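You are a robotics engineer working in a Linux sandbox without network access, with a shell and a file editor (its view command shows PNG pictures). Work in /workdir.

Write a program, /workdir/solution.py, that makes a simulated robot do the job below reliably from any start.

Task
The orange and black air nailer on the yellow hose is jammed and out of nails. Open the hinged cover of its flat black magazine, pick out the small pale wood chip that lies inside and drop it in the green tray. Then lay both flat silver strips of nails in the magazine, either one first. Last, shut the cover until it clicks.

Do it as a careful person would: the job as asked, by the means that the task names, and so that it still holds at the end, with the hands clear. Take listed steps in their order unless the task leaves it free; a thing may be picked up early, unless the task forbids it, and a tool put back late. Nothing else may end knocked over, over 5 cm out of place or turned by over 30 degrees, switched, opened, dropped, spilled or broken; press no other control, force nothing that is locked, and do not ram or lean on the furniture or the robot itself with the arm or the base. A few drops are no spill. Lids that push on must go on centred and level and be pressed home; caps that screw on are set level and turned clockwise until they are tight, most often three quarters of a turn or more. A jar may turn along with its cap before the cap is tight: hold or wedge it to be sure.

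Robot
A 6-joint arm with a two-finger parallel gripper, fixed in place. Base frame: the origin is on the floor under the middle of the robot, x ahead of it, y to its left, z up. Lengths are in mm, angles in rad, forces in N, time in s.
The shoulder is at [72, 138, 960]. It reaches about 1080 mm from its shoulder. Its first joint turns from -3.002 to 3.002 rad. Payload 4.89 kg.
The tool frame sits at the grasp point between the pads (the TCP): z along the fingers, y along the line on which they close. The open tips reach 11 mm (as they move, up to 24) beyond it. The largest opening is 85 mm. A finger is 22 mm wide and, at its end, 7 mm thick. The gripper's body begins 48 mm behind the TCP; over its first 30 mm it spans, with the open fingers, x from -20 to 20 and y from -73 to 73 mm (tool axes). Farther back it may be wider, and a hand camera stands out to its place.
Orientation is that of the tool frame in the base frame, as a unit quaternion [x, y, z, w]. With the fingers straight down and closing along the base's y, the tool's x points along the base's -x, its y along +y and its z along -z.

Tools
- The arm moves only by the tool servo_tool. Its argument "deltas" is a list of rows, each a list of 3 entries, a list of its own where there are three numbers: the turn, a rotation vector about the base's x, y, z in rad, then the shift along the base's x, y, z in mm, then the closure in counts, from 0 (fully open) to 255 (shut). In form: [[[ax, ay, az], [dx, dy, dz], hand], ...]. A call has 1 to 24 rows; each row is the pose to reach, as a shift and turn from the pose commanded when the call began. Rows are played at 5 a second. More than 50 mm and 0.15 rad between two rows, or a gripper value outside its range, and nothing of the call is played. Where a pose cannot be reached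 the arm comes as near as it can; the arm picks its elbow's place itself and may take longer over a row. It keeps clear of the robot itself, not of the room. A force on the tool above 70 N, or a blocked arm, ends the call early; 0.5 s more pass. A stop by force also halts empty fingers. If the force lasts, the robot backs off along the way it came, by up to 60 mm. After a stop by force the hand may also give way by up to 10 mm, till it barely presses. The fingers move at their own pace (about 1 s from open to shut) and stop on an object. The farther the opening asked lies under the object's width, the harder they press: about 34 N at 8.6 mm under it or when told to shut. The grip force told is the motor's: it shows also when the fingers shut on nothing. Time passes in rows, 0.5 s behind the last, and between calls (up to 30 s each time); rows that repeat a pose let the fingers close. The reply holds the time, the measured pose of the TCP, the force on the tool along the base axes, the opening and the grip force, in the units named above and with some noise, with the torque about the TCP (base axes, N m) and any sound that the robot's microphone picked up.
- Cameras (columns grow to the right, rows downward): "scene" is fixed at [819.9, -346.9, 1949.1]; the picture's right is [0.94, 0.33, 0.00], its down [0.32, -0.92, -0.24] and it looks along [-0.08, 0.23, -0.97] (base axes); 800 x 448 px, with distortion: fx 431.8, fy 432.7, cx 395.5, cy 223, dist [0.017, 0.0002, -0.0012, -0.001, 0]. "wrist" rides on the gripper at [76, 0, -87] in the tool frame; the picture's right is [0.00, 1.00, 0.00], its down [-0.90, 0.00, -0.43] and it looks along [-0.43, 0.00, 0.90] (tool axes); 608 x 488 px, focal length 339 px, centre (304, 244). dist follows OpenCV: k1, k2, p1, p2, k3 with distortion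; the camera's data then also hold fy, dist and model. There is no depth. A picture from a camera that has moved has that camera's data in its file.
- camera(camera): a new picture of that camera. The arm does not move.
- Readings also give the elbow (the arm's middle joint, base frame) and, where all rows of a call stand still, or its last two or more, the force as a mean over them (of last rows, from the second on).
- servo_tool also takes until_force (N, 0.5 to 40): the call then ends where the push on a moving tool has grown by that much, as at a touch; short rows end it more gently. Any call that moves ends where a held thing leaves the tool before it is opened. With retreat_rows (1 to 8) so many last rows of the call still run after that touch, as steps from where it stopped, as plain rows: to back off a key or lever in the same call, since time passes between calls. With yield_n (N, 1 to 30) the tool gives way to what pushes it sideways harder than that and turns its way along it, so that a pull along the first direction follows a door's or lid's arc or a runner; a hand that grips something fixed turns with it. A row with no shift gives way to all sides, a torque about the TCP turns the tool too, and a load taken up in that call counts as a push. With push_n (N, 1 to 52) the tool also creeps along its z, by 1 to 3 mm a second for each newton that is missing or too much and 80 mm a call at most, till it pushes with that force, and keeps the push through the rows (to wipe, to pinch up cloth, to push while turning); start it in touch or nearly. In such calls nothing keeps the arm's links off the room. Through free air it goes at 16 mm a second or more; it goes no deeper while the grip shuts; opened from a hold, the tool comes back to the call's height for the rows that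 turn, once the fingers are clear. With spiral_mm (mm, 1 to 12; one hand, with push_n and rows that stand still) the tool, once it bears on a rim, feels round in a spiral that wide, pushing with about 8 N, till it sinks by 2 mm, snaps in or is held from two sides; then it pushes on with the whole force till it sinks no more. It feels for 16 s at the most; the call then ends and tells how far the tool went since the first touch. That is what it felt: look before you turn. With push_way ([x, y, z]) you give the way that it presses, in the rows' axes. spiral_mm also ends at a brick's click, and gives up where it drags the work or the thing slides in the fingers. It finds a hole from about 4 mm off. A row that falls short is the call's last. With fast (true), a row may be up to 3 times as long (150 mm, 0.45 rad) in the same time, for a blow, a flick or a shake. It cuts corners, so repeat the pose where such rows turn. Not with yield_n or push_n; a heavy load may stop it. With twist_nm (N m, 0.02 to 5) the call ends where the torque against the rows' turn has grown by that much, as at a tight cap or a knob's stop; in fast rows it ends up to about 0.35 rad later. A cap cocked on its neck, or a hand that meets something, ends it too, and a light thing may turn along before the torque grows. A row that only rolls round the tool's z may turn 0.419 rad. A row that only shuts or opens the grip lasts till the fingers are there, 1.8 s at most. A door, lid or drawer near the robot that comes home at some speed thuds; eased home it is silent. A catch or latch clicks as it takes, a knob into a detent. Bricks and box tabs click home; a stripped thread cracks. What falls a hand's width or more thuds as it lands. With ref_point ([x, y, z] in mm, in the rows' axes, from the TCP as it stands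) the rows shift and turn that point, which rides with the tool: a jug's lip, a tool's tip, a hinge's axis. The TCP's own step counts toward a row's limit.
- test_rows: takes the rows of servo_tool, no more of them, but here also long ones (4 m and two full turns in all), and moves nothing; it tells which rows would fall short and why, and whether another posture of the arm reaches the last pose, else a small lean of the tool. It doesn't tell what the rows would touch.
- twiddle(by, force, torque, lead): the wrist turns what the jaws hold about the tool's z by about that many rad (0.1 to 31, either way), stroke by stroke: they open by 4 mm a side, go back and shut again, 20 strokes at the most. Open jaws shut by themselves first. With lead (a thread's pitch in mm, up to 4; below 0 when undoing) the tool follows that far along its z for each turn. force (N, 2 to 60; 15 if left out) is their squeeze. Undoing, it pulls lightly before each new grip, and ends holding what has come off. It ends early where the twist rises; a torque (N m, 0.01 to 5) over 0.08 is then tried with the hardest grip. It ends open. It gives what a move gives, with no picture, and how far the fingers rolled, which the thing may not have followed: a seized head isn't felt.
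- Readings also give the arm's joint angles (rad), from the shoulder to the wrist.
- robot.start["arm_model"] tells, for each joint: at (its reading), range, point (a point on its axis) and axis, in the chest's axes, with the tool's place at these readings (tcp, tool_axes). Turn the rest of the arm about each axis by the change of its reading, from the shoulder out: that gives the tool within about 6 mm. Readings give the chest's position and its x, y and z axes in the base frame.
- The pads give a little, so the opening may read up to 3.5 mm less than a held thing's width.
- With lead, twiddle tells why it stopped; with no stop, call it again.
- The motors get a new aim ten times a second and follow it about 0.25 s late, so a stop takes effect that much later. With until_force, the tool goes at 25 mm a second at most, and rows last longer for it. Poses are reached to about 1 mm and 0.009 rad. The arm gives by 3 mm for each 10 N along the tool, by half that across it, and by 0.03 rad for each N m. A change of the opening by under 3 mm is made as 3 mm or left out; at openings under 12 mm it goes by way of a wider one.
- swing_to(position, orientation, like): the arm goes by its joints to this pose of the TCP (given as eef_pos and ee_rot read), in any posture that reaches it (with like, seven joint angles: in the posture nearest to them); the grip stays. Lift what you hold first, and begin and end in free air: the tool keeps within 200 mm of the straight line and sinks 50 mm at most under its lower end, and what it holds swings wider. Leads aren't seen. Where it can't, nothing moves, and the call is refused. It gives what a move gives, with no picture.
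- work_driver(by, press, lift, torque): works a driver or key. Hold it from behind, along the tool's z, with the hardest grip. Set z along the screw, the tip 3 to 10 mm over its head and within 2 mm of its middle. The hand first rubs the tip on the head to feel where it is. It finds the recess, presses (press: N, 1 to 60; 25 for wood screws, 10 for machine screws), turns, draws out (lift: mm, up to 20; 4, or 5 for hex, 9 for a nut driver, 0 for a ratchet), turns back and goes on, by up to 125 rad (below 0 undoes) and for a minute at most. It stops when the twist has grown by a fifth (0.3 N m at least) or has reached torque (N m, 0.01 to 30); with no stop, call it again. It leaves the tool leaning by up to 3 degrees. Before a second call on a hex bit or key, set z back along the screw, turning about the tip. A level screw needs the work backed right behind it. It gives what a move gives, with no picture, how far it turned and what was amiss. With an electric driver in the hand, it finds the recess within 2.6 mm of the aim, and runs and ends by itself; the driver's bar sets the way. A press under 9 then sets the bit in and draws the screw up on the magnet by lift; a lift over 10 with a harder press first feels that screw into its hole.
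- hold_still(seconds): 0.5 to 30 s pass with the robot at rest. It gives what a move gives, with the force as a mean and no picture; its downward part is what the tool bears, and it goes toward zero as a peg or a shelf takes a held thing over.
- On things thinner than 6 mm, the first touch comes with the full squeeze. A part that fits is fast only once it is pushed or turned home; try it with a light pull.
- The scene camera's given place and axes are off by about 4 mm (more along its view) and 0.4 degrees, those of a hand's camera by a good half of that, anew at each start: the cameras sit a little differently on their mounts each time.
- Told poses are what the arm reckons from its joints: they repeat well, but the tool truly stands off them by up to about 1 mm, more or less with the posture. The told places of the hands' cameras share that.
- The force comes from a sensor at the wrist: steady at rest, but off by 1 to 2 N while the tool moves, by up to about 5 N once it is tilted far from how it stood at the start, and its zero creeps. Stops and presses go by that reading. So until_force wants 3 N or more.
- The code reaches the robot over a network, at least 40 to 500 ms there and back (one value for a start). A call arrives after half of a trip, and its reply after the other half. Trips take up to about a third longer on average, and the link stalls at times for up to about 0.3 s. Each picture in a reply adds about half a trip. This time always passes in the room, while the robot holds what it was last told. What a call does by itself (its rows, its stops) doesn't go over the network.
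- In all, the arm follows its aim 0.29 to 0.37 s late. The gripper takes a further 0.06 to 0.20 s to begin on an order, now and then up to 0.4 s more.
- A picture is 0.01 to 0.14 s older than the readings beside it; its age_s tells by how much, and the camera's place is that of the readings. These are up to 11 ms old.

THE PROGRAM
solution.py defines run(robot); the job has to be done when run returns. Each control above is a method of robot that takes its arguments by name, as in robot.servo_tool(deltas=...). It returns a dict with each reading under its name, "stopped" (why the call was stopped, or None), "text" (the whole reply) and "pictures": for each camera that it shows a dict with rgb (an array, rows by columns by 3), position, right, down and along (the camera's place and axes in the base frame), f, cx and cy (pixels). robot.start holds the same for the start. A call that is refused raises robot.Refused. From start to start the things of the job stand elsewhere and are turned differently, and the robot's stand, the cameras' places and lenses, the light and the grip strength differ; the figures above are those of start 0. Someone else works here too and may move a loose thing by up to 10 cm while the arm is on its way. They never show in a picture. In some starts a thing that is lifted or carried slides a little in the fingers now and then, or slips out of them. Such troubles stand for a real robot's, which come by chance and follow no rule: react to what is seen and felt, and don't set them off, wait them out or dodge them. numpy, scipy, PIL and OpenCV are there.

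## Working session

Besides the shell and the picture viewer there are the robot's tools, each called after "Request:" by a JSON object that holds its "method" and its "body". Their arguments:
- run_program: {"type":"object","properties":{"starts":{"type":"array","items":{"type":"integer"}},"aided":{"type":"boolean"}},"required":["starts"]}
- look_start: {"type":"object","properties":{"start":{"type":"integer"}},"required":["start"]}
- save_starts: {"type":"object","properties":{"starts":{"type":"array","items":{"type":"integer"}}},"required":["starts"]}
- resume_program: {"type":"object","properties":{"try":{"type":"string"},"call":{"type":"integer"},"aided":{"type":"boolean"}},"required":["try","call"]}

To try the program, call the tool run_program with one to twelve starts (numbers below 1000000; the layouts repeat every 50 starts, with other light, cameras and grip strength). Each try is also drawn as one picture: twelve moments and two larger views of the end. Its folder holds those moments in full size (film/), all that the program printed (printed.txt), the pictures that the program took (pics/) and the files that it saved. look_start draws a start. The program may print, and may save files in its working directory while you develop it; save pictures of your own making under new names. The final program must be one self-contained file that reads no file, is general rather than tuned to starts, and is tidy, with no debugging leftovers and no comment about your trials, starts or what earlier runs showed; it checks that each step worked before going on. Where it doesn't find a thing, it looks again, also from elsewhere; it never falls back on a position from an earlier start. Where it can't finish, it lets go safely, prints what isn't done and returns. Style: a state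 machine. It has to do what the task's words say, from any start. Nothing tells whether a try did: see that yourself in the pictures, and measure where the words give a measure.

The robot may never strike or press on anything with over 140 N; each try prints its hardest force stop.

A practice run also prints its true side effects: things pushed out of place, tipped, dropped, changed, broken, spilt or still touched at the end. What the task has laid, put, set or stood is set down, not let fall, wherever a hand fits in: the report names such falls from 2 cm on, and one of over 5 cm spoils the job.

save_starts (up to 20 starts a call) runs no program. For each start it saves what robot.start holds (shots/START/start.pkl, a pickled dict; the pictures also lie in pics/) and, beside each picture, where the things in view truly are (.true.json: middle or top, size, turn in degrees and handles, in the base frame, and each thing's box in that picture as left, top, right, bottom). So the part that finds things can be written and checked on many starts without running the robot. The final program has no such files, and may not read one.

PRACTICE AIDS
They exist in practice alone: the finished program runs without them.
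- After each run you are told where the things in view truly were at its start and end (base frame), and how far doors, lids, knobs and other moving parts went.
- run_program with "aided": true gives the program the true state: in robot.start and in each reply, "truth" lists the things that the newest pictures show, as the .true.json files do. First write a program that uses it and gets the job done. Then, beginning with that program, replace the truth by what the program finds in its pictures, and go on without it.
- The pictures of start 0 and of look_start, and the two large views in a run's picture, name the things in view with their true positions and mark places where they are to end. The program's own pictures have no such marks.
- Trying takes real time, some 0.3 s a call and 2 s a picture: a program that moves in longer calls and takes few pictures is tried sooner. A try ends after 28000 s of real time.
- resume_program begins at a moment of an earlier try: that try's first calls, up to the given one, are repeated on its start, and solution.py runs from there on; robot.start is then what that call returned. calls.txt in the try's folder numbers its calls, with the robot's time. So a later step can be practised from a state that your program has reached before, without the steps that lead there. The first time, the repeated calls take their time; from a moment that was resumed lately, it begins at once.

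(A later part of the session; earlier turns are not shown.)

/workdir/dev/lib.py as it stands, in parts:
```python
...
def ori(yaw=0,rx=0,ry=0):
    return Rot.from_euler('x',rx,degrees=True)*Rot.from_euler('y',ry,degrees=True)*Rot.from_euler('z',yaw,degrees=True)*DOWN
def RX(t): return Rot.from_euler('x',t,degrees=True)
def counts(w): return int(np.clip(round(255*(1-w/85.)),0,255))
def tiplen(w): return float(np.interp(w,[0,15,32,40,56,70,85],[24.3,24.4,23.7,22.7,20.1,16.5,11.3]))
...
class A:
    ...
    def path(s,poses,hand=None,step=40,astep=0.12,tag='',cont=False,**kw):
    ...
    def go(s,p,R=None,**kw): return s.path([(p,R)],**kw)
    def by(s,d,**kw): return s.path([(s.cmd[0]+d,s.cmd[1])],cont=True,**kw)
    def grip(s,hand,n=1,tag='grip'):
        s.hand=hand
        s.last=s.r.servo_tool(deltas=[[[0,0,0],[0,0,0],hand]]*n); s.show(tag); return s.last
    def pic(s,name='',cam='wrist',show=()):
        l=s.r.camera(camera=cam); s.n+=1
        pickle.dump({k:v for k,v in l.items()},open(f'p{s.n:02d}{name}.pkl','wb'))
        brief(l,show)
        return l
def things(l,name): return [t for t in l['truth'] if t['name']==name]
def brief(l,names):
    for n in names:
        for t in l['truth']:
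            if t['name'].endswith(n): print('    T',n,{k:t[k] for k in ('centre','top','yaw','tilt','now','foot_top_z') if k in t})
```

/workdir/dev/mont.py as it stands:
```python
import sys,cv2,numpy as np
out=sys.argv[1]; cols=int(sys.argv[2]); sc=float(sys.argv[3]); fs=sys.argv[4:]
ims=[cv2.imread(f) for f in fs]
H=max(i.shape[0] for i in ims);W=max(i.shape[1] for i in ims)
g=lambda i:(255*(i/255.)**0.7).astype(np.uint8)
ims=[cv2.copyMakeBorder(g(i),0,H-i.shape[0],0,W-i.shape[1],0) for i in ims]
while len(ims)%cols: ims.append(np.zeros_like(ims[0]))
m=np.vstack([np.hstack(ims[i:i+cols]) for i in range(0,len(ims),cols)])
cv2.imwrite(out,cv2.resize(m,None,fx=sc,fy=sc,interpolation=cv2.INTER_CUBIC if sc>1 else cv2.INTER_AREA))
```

Request:
{"method": "run_program", "body": {"starts": [2,7,3], "aided": true}}

```text
start 2: the program ran to its end; ended at 51 s after 31 calls; force stops 0; side effects: none; picture: runs/006_start2/film.png
truly, at the start (base frame, mm): nailer magazine cover middle [881.0, -194.0, 918.0], turned to -0.0 degrees (shut 0.0, open 95.0); sorting tray middle [1077.0, 48.0, 897.0], turned 160.0 degrees; brad strip middle [677.0, -207.0, 881.0], turned 128.0 degrees; nailer magazine top [870.0, -198.0, 900.0], turned 90.0 degrees; brad strip middle [700.0, -455.0, 881.0], turned -90.0 degrees; nailing block middle [730.0, 0.0, 899.0], turned -10.0 degrees; brad nailer trigger middle [820.0, -258.0, 910.0], slid to -0.0 (shut 0.0, open 6.0); brad nailer middle [853.0, -254.0, 909.0], turned 90.0 degrees
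truly, at the end (base frame, mm): nailer magazine cover middle [880.0, -233.0, 954.0], turned to 95.0 degrees (shut 0.0, open 95.0); wood chip middle [870.0, -198.0, 902.0], turned -90.0 degrees; sorting tray middle [1077.0, 48.0, 897.0], turned 160.0 degrees; brad strip middle [677.0, -207.0, 881.0], turned 128.0 degrees; nailer magazine top [870.0, -198.0, 900.0], turned 90.0 degrees; brad strip middle [700.0, -455.0, 881.0], turned -90.0 degrees; brad nailer middle [853.0, -254.0, 909.0], turned 90.0 degrees; nailing block middle [730.0, 0.0, 899.0], turned -10.0 degrees; walnut panel middle [1130.0, -200.0, 889.0], turned 0.0 degrees; blow gun trigger middle [940.0, -475.0, 892.0], slid to -0.0 (shut 0.0, open 8.0); blow gun middle [961.0, -435.0, 892.0], turned 75.0 degrees; spare charger middle [780.0, 220.0, 905.0], turned -94.0 degrees
truly, parts that move: nailer magazine cover turns from 0 (shut) to 95 (open) degrees: -0 at the start, -0 to 95 on the way, 95 at the end; brad nailer trigger slides from 0 (shut) to 6 (open) mm: -0 at the start, -0 to -0 on the way, -0 at the end; blow gun trigger slides from 0 (shut) to 8 (open) mm: -0 at the start, -0 to -0 on the way, -0 at the end
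 t 26.7 p [ 9.8 -5.4 91.7] err [-0.2  0.3  0.3] [0.5 0.2 0.1] F [-0.2, 0.23, 0.02] M [-0.03, -0.03, 0.01] w 58.4 g 0.1 []
 t 28.1 p [ 10.3  -3.2 130.5] err [ 0.3 -1.  -0.7] [-0.1 -0.1  0.1] F [-0.5, 0.5, -0.5] M [-0.08, -0.07, -0.01] w 58.4 g 0.0 []
    T cover {'centre': [880.0, -207.0, 946.0], 'now': 49.9}
 t 31.9 p [-20.4  41.1 149.6] err [-0.4  1.1 -0.4] [ 0.2  0.3 -0.5] F [0.4, 0.1, -0.1] M [-0.01, 0.05, 0.01] w 0.0 g 27.4 []
 t 34.2 p [-17.9  58.5  76.1] err [ 0.4 -1.   0.9] [-0.2 -0.1 -0. ] F [-0.6, 1.0, -0.4] M [-0.12, -0.17, 0.03] w 0.0 g 27.5 []
    T cover {'centre': [880.0, -207.0, 946.0], 'now': 49.9}
    T chip {'centre': [870.0, -198.0, 902.0], 'yaw': -90.0, 'tilt': 0, 'foot_top_z': [900.0, 903.0]}
 t 36.0 p [-18.7  27.4  61.3] err [-0.4  0.2 -0.4] [-0.2 -0.1 -0. ] F [-0.1, 1.5, -1.1] M [-0.18, -0.16, -0.02] w 0.0 g 27.0 []
push60 t 37.8 p [-18.8  18.7  71.3] err [-0.5  0.4 -0.2] [-0.2 -0.1 -0. ] F [-0.82, 1.5, -1.43] M [-0.21, -0.21, 0.01] w 0.0 g 27.3 []
    T cover {'centre': [880.0, -213.0, 950.0], 'now': 62.3}
push75 t 39.5 p [-18.6   7.5  78. ] err [-0.3  0.4 -0.6] [-0.2 -0.1 -0. ] F [-0.6, 1.31, -1.13] M [-0.19, -0.23, 0.06] w 0.0 g 27.2 []
    T cover {'centre': [880.0, -221.0, 953.0], 'now': 75.2}
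push85 t 41.1 p [-18.5  -1.1  81.6] err [-0.2  0.1 -0.1] [-0.2 -0.1 -0. ] F [-0.48, 1.17, -1.0] M [-0.17, -0.16, -0.01] w 0.0 g 27.1 []
    T cover {'centre': [880.0, -227.0, 954.0], 'now': 84.5}
push92 t 42.6 p [-18.5  -6.7  82.7] err [-0.2  0.6 -0.3] [-0.2 -0.1 -0. ] F [-0.95, 1.43, -1.18] M [-0.25, -0.22, 0.01] w 0.0 g 27.7 []
    T cover {'centre': [880.0, -231.0, 954.0], 'now': 90.9}
push96 t 44.0 p [-18.7 -10.2  82.6] err [-0.4  0.6 -0.7] [-0.2 -0.1 -0. ] F [-0.45, 1.0, -1.0] M [-0.14, -0.17, 0.01] w 0.0 g 27.6 []
    T cover {'centre': [880.0, -233.0, 954.0], 'now': 94.5}
push100 t 45.3 p [-18.5 -11.5  82.8] err [-0.2  2.8 -0.7] [ 0.  -0.1 -0. ] F [-0.73, 5.47, -1.07] M [-0.13, -0.15, -0.08] w 0.0 g 27.0 []
    T cover {'centre': [880.0, -233.0, 954.0], 'now': 95.0}
 t 46.2 p [-18.9  16.2 103.4] err [-0.6  0.5 -0.1] [-0.2 -0.1 -0. ] F [-0.7, 0.4, -0.9] M [-0.12, -0.22, 0.06] w 0.0 g 27.1 []
 t 50.2 p [  0.4  10.  129.8] err [ 0.4  0.  -0.2] [-0.  -0.2  0.1] F [-0.4, -0.2, -0.3] M [0.03, -0.06, 0.01] w 22.1 g 0.0 []
    T cover {'centre': [880.0, -233.0, 954.0], 'now': 95.0}
    T chip {'centre': [870.0, -198.0, 902.0], 'yaw': -90.0, 'tilt': 0, 'foot_top_z': [900.0, 903.0]}
    T magazine {'top': [870.0, -198.0, 900.0], 'yaw': 90.0}

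start 7: the program ran to its end; ended at 48 s after 30 calls; force stops 0; side effects: none; picture: runs/006_start7/film.png
truly, at the start (base frame, mm): nailer magazine cover middle [581.0, -394.0, 918.0], turned to -0.0 degrees (shut 0.0, open 95.0); sorting tray middle [825.0, -175.0, 897.0], turned -144.0 degrees; brad strip middle [440.0, -615.0, 881.0], turned 91.0 degrees; nailer magazine top [570.0, -398.0, 900.0], turned 90.0 degrees; brad strip middle [364.0, -534.0, 881.0], turned -15.0 degrees; brad nailer trigger middle [520.0, -458.0, 910.0], slid to -0.0 (shut 0.0, open 6.0); brad nailer middle [553.0, -454.0, 909.0], turned 90.0 degrees; nailing block middle [430.0, -200.0, 899.0], turned -10.0 degrees; blow gun middle [661.0, -635.0, 892.0], turned 75.0 degrees
truly, at the end (base frame, mm): nailer magazine cover middle [581.0, -433.0, 954.0], turned to 95.0 degrees (shut 0.0, open 95.0); wood chip middle [571.0, -397.0, 902.0], turned -90.0 degrees; sorting tray middle [825.0, -175.0, 897.0], turned -144.0 degrees; brad strip middle [440.0, -615.0, 881.0], turned 91.0 degrees; nailer magazine top [571.0, -397.0, 900.0], turned 90.0 degrees; brad strip middle [364.0, -534.0, 881.0], turned -15.0 degrees; brad nailer middle [554.0, -453.0, 909.0], turned 90.0 degrees; nailing block middle [430.0, -200.0, 899.0], turned -10.0 degrees; walnut panel middle [830.0, -400.0, 889.0], turned 0.0 degrees; blow gun trigger middle [640.0, -675.0, 892.0], slid to -0.0 (shut 0.0, open 8.0); blow gun middle [661.0, -635.0, 892.0], turned 75.0 degrees; spare charger middle [480.0, 20.0, 905.0], turned -94.0 degrees
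truly, parts that move: nailer magazine cover turns from 0 (shut) to 95 (open) degrees: -0 at the start, -0 to 95 on the way, 95 at the end; brad nailer trigger slides from 0 (shut) to 6 (open) mm: -0 at the start, -0 to -0 on the way, -0 at the end; blow gun trigger slides from 0 (shut) to 8 (open) mm: -0 at the start, -0 to -0 on the way, -0 at the end
 0.1 -0.1] F [1.08, 1.74, -0.74] M [0.18, 0.24, 0.11] w 40.0 g 25.3 []
    T cover {'centre': [581.0, -407.0, 946.0], 'now': 49.8}
    T magazine {'top': [571.0, -397.0, 900.0], 'yaw': 90.0}
grip t 25.8 p [ 9.6 -6.3 91.2] err [-0.4 -0.6 -0.2] [ 0.1  0.1 -0.1] F [0.59, 0.14, -0.34] M [-0.01, 0.07, -0.01] w 58.8 g 0.0 []
 t 27.1 p [ 10.6  -2.1 131.2] err [ 0.6  0.1 -0. ] [ 0.1 -0.  -0.1] F [0.0, -0.2, -0.2] M [0.02, 0.0, 0.0] w 58.8 g 0.0 []
    T cover {'centre': [581.0, -407.0, 946.0], 'now': 50.1}
 t 31.0 p [-19.7  39.4 150.2] err [ 0.3 -0.6  0.2] [-0.3  0.1  0.1] F [0.0, -0.7, -0.2] M [0.09, 0.0, 0.01] w 0.0 g 21.1 []
 t 33.4 p [-19.1  60.1  74.9] err [-0.8  0.6 -0.3] [0.1 0.2 0.3] F [-0.7, -0.3, -0.1] M [-0.03, -0.07, 0.12] w 0.0 g 21.4 []
    T cover {'centre': [581.0, -407.0, 946.0], 'now': 50.1}
    T chip {'centre': [571.0, -397.0, 902.0], 'yaw': -90.0, 'tilt': 0, 'foot_top_z': [900.0, 903.0]}
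 t 35.1 p [-18.1  27.2  61.5] err [ 0.2 -0.  -0.2] [ 0.   0.2 -0.3] F [-1.2, -0.8, -1.2] M [-0.09, -0.15, 0.23] w 0.0 g 20.9 []
push60 t 36.9 p [-18.2  17.7  71.3] err [ 0.1 -0.6 -0.2] [ 0.   0.2 -0.3] F [-0.61, -0.06, -1.36] M [-0.12, -0.09, 0.13] w 0.0 g 20.7 []
    T cover {'centre': [581.0, -414.0, 950.0], 'now': 62.8}
push75 t 38.6 p [-17.9   7.5  78.3] err [ 0.4  0.4 -0.3] [ 0.   0.2 -0.3] F [-0.79, 0.3, -1.74] M [-0.24, -0.13, 0.11] w 0.0 g 21.7 []
    T cover {'centre': [581.0, -421.0, 953.0], 'now': 74.8}
push85 t 40.1 p [-18.   -1.7  81.7] err [ 0.3 -0.5 -0. ] [ 0.   0.2 -0.3] F [-0.81, -0.06, -1.35] M [-0.19, -0.13, 0.14] w 0.0 g 21.0 []
    T cover {'centre': [581.0, -427.0, 954.0], 'now': 85.1}
push92 t 41.7 p [-18.4  -7.5  82.7] err [-0.1 -0.2 -0.3] [ 0.   0.2 -0.3] F [-0.84, -0.08, -1.03] M [-0.11, -0.08, 0.12] w 0.0 g 21.1 []
    T cover {'centre': [581.0, -431.0, 954.0], 'now': 91.4}
push96 t 43.0 p [-17.6 -11.   83.2] err [ 0.7 -0.2 -0.1] [ 0.   0.2 -0.3] F [-1.23, 1.02, -0.58] M [-0.15, -0.14, 0.16] w 0.0 g 21.0 []
    T cover {'centre': [581.0, -433.0, 954.0], 'now': 95.0}
 t 44.0 p [-17.6  19.2 103.3] err [ 0.7 -0.  -0. ] [-0.2  0.  -0.2] F [-1.1, -0.4, -1.3] M [-0.13, -0.15, 0.19] w 0.0 g 20.6 []
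 t 47.9 p [ -0.5  10.1 130.3] err [-0.5  0.1  0.3] [-0.1 -0.1 -0.3] F [-0.5, -0.2, 0.2] M [0.02, -0.07, -0.02] w 22.0 g 0.1 []
    T cover {'centre': [581.0, -433.0, 954.0], 'now': 95.0}
    T chip {'centre': [571.0, -397.0, 902.0], 'yaw': -90.0, 'tilt': 0, 'foot_top_z': [900.0, 903.0]}
    T magazine {'top': [571.0, -397.0, 900.0], 'yaw': 90.0}

start 3: the program ran to its end; ended at 51 s after 30 calls; force stops 0; side effects: none; picture: runs/006_start3/film.png
truly, at the start (base frame, mm): nailer magazine cover middle [781.0, -194.0, 918.0], turned to -0.0 degrees (shut 0.0, open 95.0); sorting tray middle [856.0, -17.0, 897.0], turned 5.0 degrees; brad strip middle [601.0, -455.0, 881.0], turned 146.0 degrees; nailer magazine top [770.0, -198.0, 900.0], turned 90.0 degrees; brad strip middle [569.0, -283.0, 881.0], turned 97.0 degrees; nailing block middle [630.0, 0.0, 899.0], turned -10.0 degrees; brad nailer trigger middle [720.0, -258.0, 910.0], slid to -0.0 (shut 0.0, open 6.0); brad nailer middle [753.0, -254.0, 909.0], turned 90.0 degrees; spare charger middle [680.0, 220.0, 905.0], turned -94.0 degrees
truly, at the end (base frame, mm): nailer magazine cover middle [782.0, -233.0, 954.0], turned to 95.0 degrees (shut 0.0, open 95.0); wood chip middle [771.0, -197.0, 902.0], turned -90.0 degrees; sorting tray middle [856.0, -17.0, 897.0], turned 5.0 degrees; brad strip middle [601.0, -455.0, 881.0], turned 146.0 degrees; nailer magazine top [771.0, -197.0, 900.0], turned 90.0 degrees; brad strip middle [569.0, -283.0, 881.0], turned 97.0 degrees; brad nailer trigger middle [721.0, -258.0, 910.0], slid to -0.0 (shut 0.0, open 6.0); brad nailer middle [754.0, -253.0, 909.0], turned 90.0 degrees; nailing block middle [630.0, 0.0, 899.0],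 turned -10.0 degrees; walnut panel middle [1030.0, -200.0, 889.0], turned 0.0 degrees; blow gun trigger middle [840.0, -475.0, 892.0], slid to -0.0 (shut 0.0, open 8.0); blow gun middle [861.0, -435.0, 892.0], turned 75.0 degrees; spare charger middle [680.0, 220.0, 905.0], turned -94.0 degrees
truly, parts that move: nailer magazine cover turns from 0 (shut) to 95 (open) degrees: -0 at the start, -0 to 95 on the way, 95 at the end; brad nailer trigger slides from 0 (shut) to 6 (open) mm: -0 at the start, -0 to -0 on the way, -0 at the end; blow gun trigger slides from 0 (shut) to 8 (open) mm: -0 at the start, -0 to -0 on the way, -0 at the end
.0 p [10.2 -4.9 91.8] err [0.2 0.8 0.4] [0.1 0.2 0.4] F [-0.67, 3.19, 2.56] M [0.09, 0.33, -0.08] w 40.0 g 36.5 []
    T cover {'centre': [782.0, -206.0, 945.0], 'now': 49.5}
    T magazine {'top': [771.0, -197.0, 900.0], 'yaw': 90.0}
grip t 27.3 p [10.2 -5.1 91.9] err [0.2 0.6 0.5] [0.1 0.1 0.4] F [0.08, 0.34, 0.4] M [-0.06, -0.01, -0.01] w 58.5 g 0.1 []
 t 28.7 p [  9.8  -2.6 129.2] err [-0.2 -0.4 -2. ] [-0.2 -0.2 -0.2] F [0.5, 0.3, 0.3] M [-0.04, 0.07, -0.01] w 58.5 g 0.0 []
    T cover {'centre': [782.0, -206.0, 946.0], 'now': 49.7}
 t 32.7 p [-19.3  40.  150.6] err [0.7 0.  0.6] [ 0.3  0.1 -0. ] F [0.5, 0.0, -0.1] M [0.0, 0.06, 0.01] w 0.0 g 30.7 []
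 t 35.1 p [-19.2  59.7  75.5] err [-0.9  0.2  0.3] [-0.1 -0.1 -0. ] F [0.6, -0.6, 1.4] M [0.16, 0.04, 0.01] w 0.0 g 30.1 []
    T cover {'centre': [782.0, -206.0, 946.0], 'now': 49.7}
    T chip {'centre': [771.0, -197.0, 902.0], 'yaw': -90.0, 'tilt': 0, 'foot_top_z': [900.0, 903.0]}
 t 36.9 p [-17.8  26.6  61.5] err [ 0.5 -0.6 -0.2] [-0.1  0.  -0.1] F [0.5, 0.6, 1.1] M [0.09, 0.05, -0.04] w 0.0 g 30.1 []
push60 t 38.8 p [-18.   18.2  71.3] err [ 0.3 -0.1 -0.2] [-0.2 -0.  -0.1] F [0.24, -0.36, 0.77] M [0.14, 0.02, 0.0] w 0.0 g 30.1 []
    T cover {'centre': [782.0, -213.0, 950.0], 'now': 62.8}
push75 t 40.6 p [-18.4   7.1  78.2] err [-0.1 -0.  -0.4] [-0.2 -0.  -0.1] F [0.34, 0.12, 0.92] M [0.08, -0.01, 0.0] w 0.0 g 29.5 []
    T cover {'centre': [782.0, -220.0, 953.0], 'now': 75.1}
push85 t 42.3 p [-17.8  -1.7  81.9] err [ 0.5 -0.5  0.2] [-0.2 -0.  -0.1] F [0.26, -0.37, 1.16] M [0.16, 0.02, 0.01] w 0.0 g 30.0 []
    T cover {'centre': [782.0, -227.0, 954.0], 'now': 84.9}
push92 t 43.9 p [-17.4  -7.5  82.6] err [ 0.9 -0.2 -0.4] [-0.2 -0.  -0.1] F [-0.03, 0.02, 1.56] M [0.17, 0.01, 0.03] w 0.0 g 30.4 []
    T cover {'centre': [782.0, -230.0, 954.0], 'now': 91.0}
push96 t 45.4 p [-18.2 -11.2  83.2] err [ 0.1 -0.4 -0.1] [-0.2 -0.  -0.1] F [0.2, 0.03, 1.53] M [0.17, 0.0, 0.04] w 0.0 g 30.0 []
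    T cover {'centre': [782.0, -233.0, 954.0], 'now': 94.9}
 t 46.4 p [-18.4  18.6 102.8] err [-0.1 -0.6 -0.5] [-0.2 -0.  -0.1] F [0.2, -0.4, 1.0] M [0.11, -0.02, 0.02] w 0.0 g 30.2 []
 t 50.4 p [  0.8  10.2 130.7] err [0.8 0.2 0.7] [-0.3 -0.2  0.2] F [0.6, 0.3, 0.0] M [-0.05, 0.08, -0.01] w 22.1 g 0.1 []
    T cover {'centre': [782.0, -233.0, 954.0], 'now': 95.0}
    T chip {'centre': [771.0, -197.0, 902.0], 'yaw': -90.0, 'tilt': 0, 'foot_top_z': [900.0, 903.0]}
    T magazine {'top': [771.0, -197.0, 900.0], 'yaw': 90.0}
```

```bash
cd /workdir; for s in 2 7 3; do grep -A1 -E "^(arc|grip)" runs/006_start$s/printed.txt | head -16| sed -e 's/T cover.*now/   now/' | cut -c1-170 | paste - - ; done; python3 dev/mont.py v/a.png 3 1 $(ls runs/006_start2/pics/*_wrist.png | tail -6)
```

```text
grip t 13.0 p [ 9.8 41.4 44.6] err [-0.2  0.3 -0.4] [0.1 0.1 0.2] F [-0.91, 0.84, -0.72] M [-0.21, -0.13, 0.6] w 40.0 g 34.1 []	arc1 t 14.4 p [ 9.6 41.4 45.3] err [-0.4  0.8 -1. ] [-0.1  0.1  0. ] F [0.64, 2.01, -1.61] M [-0.24, 0.16, 0.26] w 40.0 g 33.6 []
       now': 0.5}	arc2 t 15.8 p [ 9.7 40.6 46.8] err [-0.3  0.5 -0.8] [0.2 0.1 0. ] F [0.18, 1.87, -3.05] M [-0.08, 0.07, 0.26] w 40.0 g 33.8 []
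       now': 1.8}	arc3 t 17.1 p [ 9.8 39.6 48.3] err [-0.2  0.  -0.5] [ 0.2  0.  -0. ] F [-1.17, 2.35, -1.88] M [-0.13, -0.17, -0.03] w 40.0 g 33.3 []
       now': 3.2}	arc4 t 18.5 p [ 9.9 39.4 49.7] err [-0.1  0.4 -0.4] [ 0.2 -0.   0.1] F [-0.08, 1.61, -1.52] M [-0.18, 0.0, 0.66] w 40.0 g 34.1 []
       now': 4.2}	arc5 t 19.8 p [ 9.7 39.  50.6] err [-0.3  0.5 -0.7] [-0.1  0.   0.3] F [1.15, 2.99, -2.1] M [-0.1, 0.03, -0.02] w 40.0 g 33.4 []
       now': 4.6}	arc7 t 21.2 p [10.3 37.6 53. ] err [ 0.3  0.3 -0.7] [-0.2 -0.   0.1] F [-1.68, 2.43, -1.16] M [-0.1, -0.46, 0.19] w 40.0 g 33.4 []
       now': 6.5}	arc50 t 24.5 p [ 9.8 -5.3 91.6] err [-0.2  0.4  0.2] [0.5 0.2 0.1] F [0.17, 2.67, 1.0] M [0.12, 0.53, -0.06] w 40.0 g 33.7 []
       now': 49.8}	--
grip t 12.7 p [10.  40.1 44.6] err [ 0.  -1.  -0.4] [-0.1 -0.1  0.2] F [-2.44, 1.09, -0.5] M [-0.1, -0.13, -0.14] w 40.0 g 26.3 []	arc1 t 14.1 p [ 9.7 40.1 45.3] err [-0.3 -0.5 -1. ] [0.  0.1 0.1] F [-1.84, 0.96, -1.33] M [-0.22, -0.37, 0.54] w 40.0 g 25.5 []
       now': 0.3}	arc2 t 15.4 p [10.3 39.5 46.3] err [ 0.3 -0.6 -1.3] [0.1 0.2 0. ] F [-2.38, 1.54, -2.49] M [-0.08, -0.2, 0.4] w 40.0 g 25.6 []
       now': 1.1}	arc3 t 16.7 p [10.1 38.8 48.7] err [ 0.1 -0.8 -0.1] [ 0.1  0.1 -0. ] F [-1.73, 0.2, -1.83] M [-0.22, -0.17, 0.54] w 40.0 g 26.0 []
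       now': 3.2}	arc4 t 18.1 p [10.1 38.7 49.5] err [ 0.1 -0.3 -0.6] [-0.1 -0.1  0.2] F [-1.95, 0.56, -1.23] M [-0.11, -0.2, -0.08] w 40.0 g 25.6 []
       now': 3.9}	arc5 t 19.4 p [10.  38.5 50.5] err [ 0.   0.  -0.8] [-0.1  0.   0.3] F [-1.84, 0.79, -2.29] M [-0.31, -0.4, 0.74] w 40.0 g 26.0 []
       now': 4.6}	arc7 t 20.7 p [10.4 37.3 53.1] err [ 0.4  0.  -0.6] [ 0.  -0.   0.2] F [-0.79, 2.58, -0.51] M [-0.12, -0.4, 0.6] w 40.0 g 26.2 []
       now': 6.5}	arc50 t 24.1 p [10.4 -5.4 91.5] err [0.4 0.3 0.1] [ 0.2  0.1 -0.1] F [1.08, 1.74, -0.74] M [0.18, 0.24, 0.11] w 40.0 g 25.3 []
       now': 49.8}	--
grip t 13.0 p [ 9.7 41.2 44.3] err [-0.3  0.1 -0.7] [-0.4  0.   0.2] F [-0.1, -1.11, 2.0] M [0.27, 0.05, -0.5] w 40.0 g 37.2 []	arc1 t 14.4 p [ 9.8 41.  44.8] err [-0.2  0.4 -1.5] [-0.4  0.1  0.1] F [-0.07, -1.02, -0.24] M [0.18, -0.25, 0.32] w 40.0 g 37.0 []
       now': 0.5}	arc2 t 15.8 p [10.  40.3 46.3] err [ 0.   0.2 -1.3] [0.1 0.1 0.1] F [-1.07, -0.95, -1.19] M [0.25, -0.09, -0.1] w 40.0 g 37.2 []
       now': 1.8}	arc3 t 17.3 p [ 9.9 39.8 48.3] err [-0.1  0.2 -0.5] [-0.4 -0.   0.3] F [-1.1, -1.76, 1.25] M [0.12, -0.1, -0.35] w 40.0 g 37.5 []
       now': 3.4}	arc4 t 18.7 p [ 9.9 39.5 49.3] err [-0.1  0.5 -0.8] [-0.1  0.1  0.1] F [-0.34, -1.65, 1.87] M [0.05, -0.23, -0.07] w 40.0 g 37.5 []
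       now': 4.2}	arc5 t 20.1 p [ 9.7 39.3 50.3] err [-0.3  0.8 -1. ] [-0.3 -0.   0.2] F [-0.56, -1.21, 0.81] M [0.18, -0.15, -0.17] w 40.0 g 37.1 []
       now': 4.5}	arc7 t 21.6 p [10.  37.7 53.1] err [ 0.   0.4 -0.6] [0.  0.1 0.1] F [-1.1, 1.13, 0.08] M [0.28, -0.41, -0.02] w 40.0 g 36.8 []
       now': 7.0}	arc50 t 25.0 p [10.2 -4.9 91.8] err [0.2 0.8 0.4] [0.1 0.2 0.4] F [-0.67, 3.19, 2.56] M [0.09, 0.33, -0.08] w 40.0 g 36.5 []
       now': 49.5}	--
```

View /workdir/v/a.png

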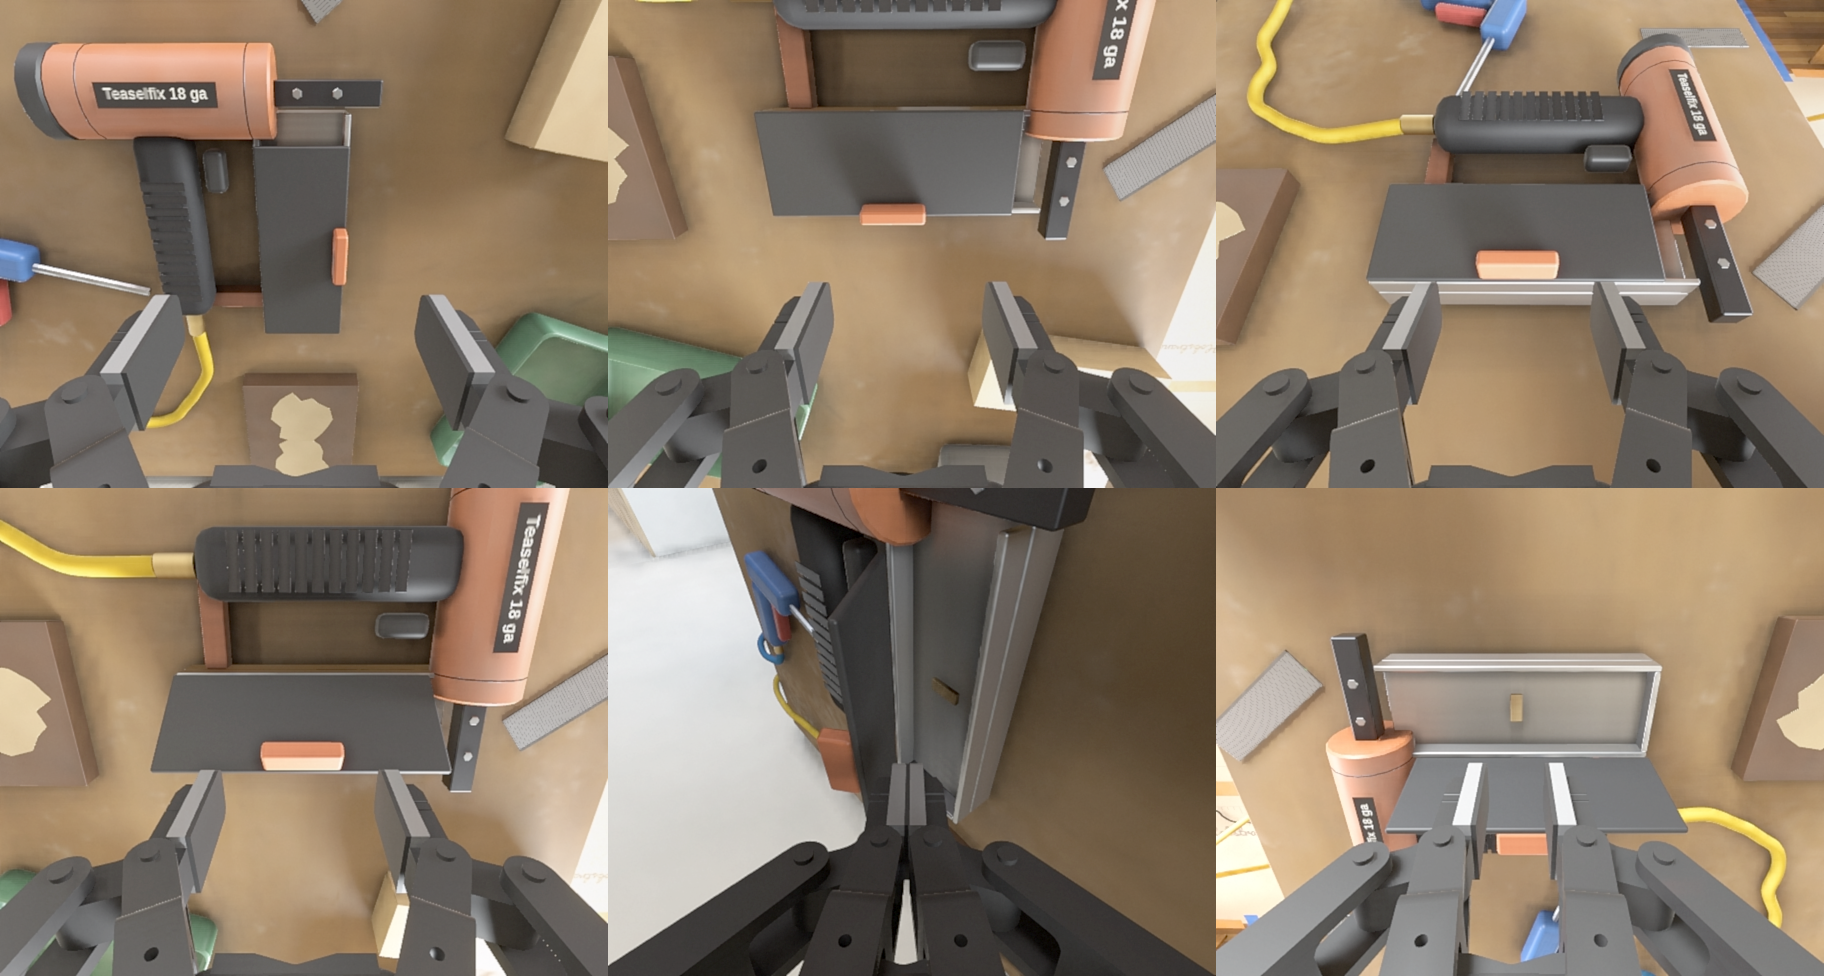

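```bash
cd /workdir; cat >> dev/lib.py <<'E'
def stretch(p,R):
    z=R.apply([0,0,1]);W=np.array(p)-242*z-[60,0,960]
    r=np.hypot(*W[:2]);q1=np.arctan2(W[1],W[0])-np.arcsin(134/r)
    n=np.array([-np.sin(q1),np.cos(q1),0]);a=np.cross(z,n);a/=np.linalg.norm(a)
    return np.linalg.norm(W-100*a-134*n)
def tcp(tip,R,w): return np.array(tip,float)-tiplen(w)*R.apply([0,0,1])
E
cat > dev/t4.py <<'E'
def run(robot):
    a=A(robot)
    l=a.pic(); S=robot.camera(camera='scene')
    M=np.array(things(l,'nailer magazine')[0]['top']); a.M=M
    C=np.array(things(l,'wood chip')[0]['centre']); C[2]=900
    R=ori(-90)
    a.go(tcp(C+[0,0,40],R,20),R,hand=counts(20)); a.pic()
    a.go(tcp(C+[0,0,6],R,20),R,step=15)
    a.by([0,0,-12],step=2,until_force=3,tag='touch')
    a.by([0,0,0.5])
    a.grip(255,3); a.pic(show=['chip'])
    a.by([0,0,30],step=10); a.pic(show=['chip'])
    a.by([0,20,60]); 
    tr=np.array(things(S,'sorting tray')[0]['centre']); rad=tr[:2]-[60,0]; rad/=np.linalg.norm(rad); az=np.degrees(np.arctan2(rad[1],rad[0]))
    T=np.array([*(tr[:2]-15*rad),893])
    for tilt in range(0,50,3):
        R=Rot.from_rotvec(np.radians(tilt)*np.array([rad[1],-rad[0],0]))*ori(az-150)
        if stretch(tcp(T+[0,0,70],R,8),R)<805: break
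    print('tilt',tilt)
    a.go(tcp(T+[0,0,70],R,8),R); a.pic(show=['chip'])
    a.go(tcp(T+[0,0,10],R,8),R,step=20)
    a.by([0,0,-20],step=3,until_force=3,tag='touch'); a.pic(show=['chip'])
    a.by([0,0,2]); a.grip(counts(25),3)
    a.go(tcp(T+[0,0,70],R,8),R); a.pic(show=['chip'])
    a.go(M+[-80,20,170],ori(0),hand=counts(46))
    for i,st in enumerate(things(S,'brad strip')):
        c=np.array(st['centre']); c[2]=880; yaw=(st['yaw']+90+90)%180-90; R=ori(yaw)
        a.go(c+[0,0,170],R,hand=counts(44)); a.pic(show=['strip'])
        a.go(tcp(c+[0,0,70],R,44),R); a.pic()
        a.go(tcp(c+[0,0,6],R,44),R,step=20)
        a.by([0,0,-12],step=2,until_force=3,tag='touch')
        a.by([0,0,1.0])
        a.grip(counts(29),3); a.pic(show=['strip'])
        a.by([0,0,30],step=10); a.pic(show=['strip'])
        a.by([0,0,120])
        R=ori(0,-25); z=R.apply([0,0,1])
        a.go(tcp(M+[0,10,125],ori(0),32),ori(0)); a.pic(show=['strip'])
        a.go(tcp(M+[0,5,60],R,32),R); a.pic(show=['strip'])
        a.go(tcp(M+[0,-4.5,28],R,32),R,step=10); a.pic(show=['strip'])
        a.by([0,0,-25],step=2,until_force=3,tag='touch'); a.pic(show=['strip','cover','magazine'])
        a.by([0,0,1]); a.grip(counts(36),3); a.pic(show=['strip','cover','magazine'])
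        a.by([0,3,15],step=5)
        a.by([0,20,50]); a.pic(show=['strip','cover','magazine'])
        a.go(M+[-60,10,160],ori(0))
    R=ori(0,0,-10); H=M+[-35,-32,18]
    a.go(tcp(H+[0,-30,100],R,0),R,hand=255)
    tip=lambda t,r,h: H+RX(t).apply([0,r,h])
    a.go(tcp(tip(95,52,20),R,0),R,step=15); a.pic(show=['cover'])
    for t in (95,85,75,60,45,30,20,10,5):
        h=2+7*np.sin(np.radians(t))
        l=a.path([(tcp(tip(t,52,h),R,0),R)]*2,step=6,cont=True,tag=f'push{t}'); brief(l,['cover'])
    l=a.by([0,0,-12],step=1,until_force=15,tag='press'); brief(l,['cover']); print(l['text'])
    a.by([0,0,100]); a.pic(show=['strip','cover','magazine'])
E
cat dev/lib.py dev/t4.py > solution.py; tail -3 runs/006_start2/calls.txt
```

```text
29 46.2 s servo_tool
30 50.2 s servo_tool
31 50.4 s camera
```

Request:
{"method": "resume_program", "body": {"try": "006_start2", "call": 30, "aided": true}}

```text
start 2: the program ran to its end; ended at 158 s after 91 calls; force stops 0; side effects: none; picture: runs/007_start2/film.png
truly, at the start (base frame, mm): nailer magazine cover middle [881.0, -194.0, 918.0], turned to -0.0 degrees (shut 0.0, open 95.0); sorting tray middle [1077.0, 48.0, 897.0], turned 160.0 degrees; brad strip middle [677.0, -207.0, 881.0], turned 128.0 degrees; nailer magazine top [870.0, -198.0, 900.0], turned 90.0 degrees; brad strip middle [700.0, -455.0, 881.0], turned -90.0 degrees; nailing block middle [730.0, 0.0, 899.0], turned -10.0 degrees; brad nailer trigger middle [820.0, -258.0, 910.0], slid to -0.0 (shut 0.0, open 6.0); brad nailer middle [853.0, -254.0, 909.0], turned 90.0 degrees
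truly, at the end (base frame, mm): nailer magazine cover middle [880.0, -192.0, 918.0], turned to -0.0 degrees (shut 0.0, open 95.0); wood chip middle [1064.0, 48.0, 885.0], turned -136.0 degrees; sorting tray middle [1077.0, 48.0, 897.0], turned 160.0 degrees; brad strip middle [675.0, -205.0, 881.0], turned 128.0 degrees; nailer magazine top [869.0, -195.0, 900.0], turned 91.0 degrees; brad strip middle [700.0, -455.0, 881.0], turned -90.0 degrees; brad nailer trigger middle [820.0, -257.0, 910.0], slid to -0.0 (shut 0.0, open 6.0); brad nailer middle [853.0, -252.0, 909.0], turned 91.0 degrees; nailing block middle [730.0, 0.0, 899.0], turned -10.0 degrees; walnut panel middle [1130.0, -200.0, 889.0], turned 0.0 degrees; blow gun trigger middle [940.0, -475.0, 892.0], slid to -0.0 (shut 0.0, open 8.0); blow gun middle [961.0, -435.0, 892.0], turned 75.0 degrees; spare charger middle [780.0, 220.0, 905.0], turned -94.0 degrees
truly, parts that move: nailer magazine cover turns from 0 (shut) to 95 (open) degrees: -0 at the start, -0 to 95 on the way, -0 at the end; brad nailer trigger slides from 0 (shut) to 6 (open) mm: -0 at the start, -0 to -0 on the way, -0 at the end; blow gun trigger slides from 0 (shut) to 8 (open) mm: -0 at the start, -0 to -0 on the way, -0 at the end
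e': [880.0, -224.0, 954.0], 'now': 83.9}
push75 t 144.8 p [-39.3 -27.3  94. ] err [-0.1 -0.3 -0.4] [-0.3 -0.1 -0.1] F [-0.3, 0.1, -0.5] M [0.0, -0.08, 0.0] w 0.0 g 26.9 []
    T cover {'centre': [880.0, -219.0, 953.0], 'now': 75.2}
push60 t 146.3 p [-39.  -12.8  91.1] err [0.2 0.2 0.1] [-0.3 -0.1 -0. ] F [-0.4, -0.2, -0.5] M [0.03, -0.08, 0.02] w 0.0 g 26.8 []
    T cover {'centre': [880.0, -211.0, 950.0], 'now': 61.9}
push45 t 147.8 p [-38.9  -0.3  83. ] err [ 0.3 -0.2 -0.6] [-0.3 -0.1 -0.1] F [-0.5, -0.2, 0.0] M [0.03, -0.1, 0.01] w 0.0 g 26.8 []
    T cover {'centre': [880.0, -204.0, 945.0], 'now': 47.8}
push30 t 149.4 p [-38.8  10.3  72.3] err [ 0.4  0.  -0.4] [-0.3 -0.1 -0. ] F [-0.1, -0.2, 0.2] M [0.01, -0.04, 0.01] w 0.0 g 27.0 []
    T cover {'centre': [880.0, -197.0, 937.0], 'now': 31.7}
push20 t 150.8 p [-39.3  14.9  63.2] err [-0.1 -0.5 -0.6] [-0.3  0.  -0.1] F [-0.5, 0.0, 0.0] M [0.0, -0.09, 0.01] w 0.0 g 27.0 []
    T cover {'centre': [880.0, -194.0, 931.0], 'now': 20.9}
push10 t 152.1 p [-39.5  18.6  53.7] err [-0.3 -0.1 -0.4] [-0.3 -0.1 -0.1] F [-0.1, 0.1, 0.0] M [-0.01, -0.04, 0.02] w 0.0 g 26.9 []
    T cover {'centre': [880.0, -192.0, 925.0], 'now': 10.4}
push5 t 153.3 p [-39.2  19.5  48.4] err [ 0.  -0.1 -0.7] [-0.3  0.  -0.1] F [-0.1, -0.2, -0.2] M [0.02, -0.02, 0.02] w 0.0 g 26.6 []
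    T cover {'centre': [880.0, -192.0, 920.0], 'now': 3.5}
press t 156.4 p [-39.3  19.9  43.5] err [-0.1  0.3  6.4] [-0.5 -0.2 -0. ] F [-2.0, 1.4, 12.3] M [-0.04, 0.03, -0.02] w 0.0 g 23.8 ['heard: click']
    T cover {'centre': [880.0, -191.0, 918.0], 'now': -0.0}
time_s: 156.4
eef_pos: [830.7, -178.1, 943.5]
ee_rot: [0.0, 0.996, -0.004, 0.089]
wrist_force: [-2.0, 1.4, 12.3]
moment: [-0.04, 0.03, -0.02]
gripper_width: 0.0
grasp_force: 23.8
joint angles: [-0.417, 0.681, 0.0, 1.216, 2.061, 1.506, -0.41]
elbow: [307.0, -101.9, 1290.1]
joints allow a turn about the tool's z of: [3.316, -2.618]
chest position: [-0.4, 0.2, 960.0]
chest axes: [[1.0, 0.0, 0.0004], [0.0, 1.0, -0.0001], [-0.0004, 0.0001, 1.0]]
heard: click
 t 157.8 p [-39.2  20.1 136.6] err [ 0.   0.5 -0.5] [-0.3  0.  -0.1] F [-0.4, -0.1, -0.6] M [0.0, -0.08, 0.01] w 0.0 g 27.1 []
    T strip {'centre': [675.0, -205.0, 881.0], 'yaw': 128.0, 'tilt': 0, 'foot_top_z': [880.0, 882.0]}
    T strip {'centre': [700.0, -455.0, 881.0], 'yaw': -90.0, 'tilt': 0, 'foot_top_z': [880.0, 882.0]}
    T cover {'centre': [880.0, -192.0, 918.0], 'now': -0.0}
    T magazine {'top': [869.0, -195.0, 900.0], 'yaw': 91.0}
```

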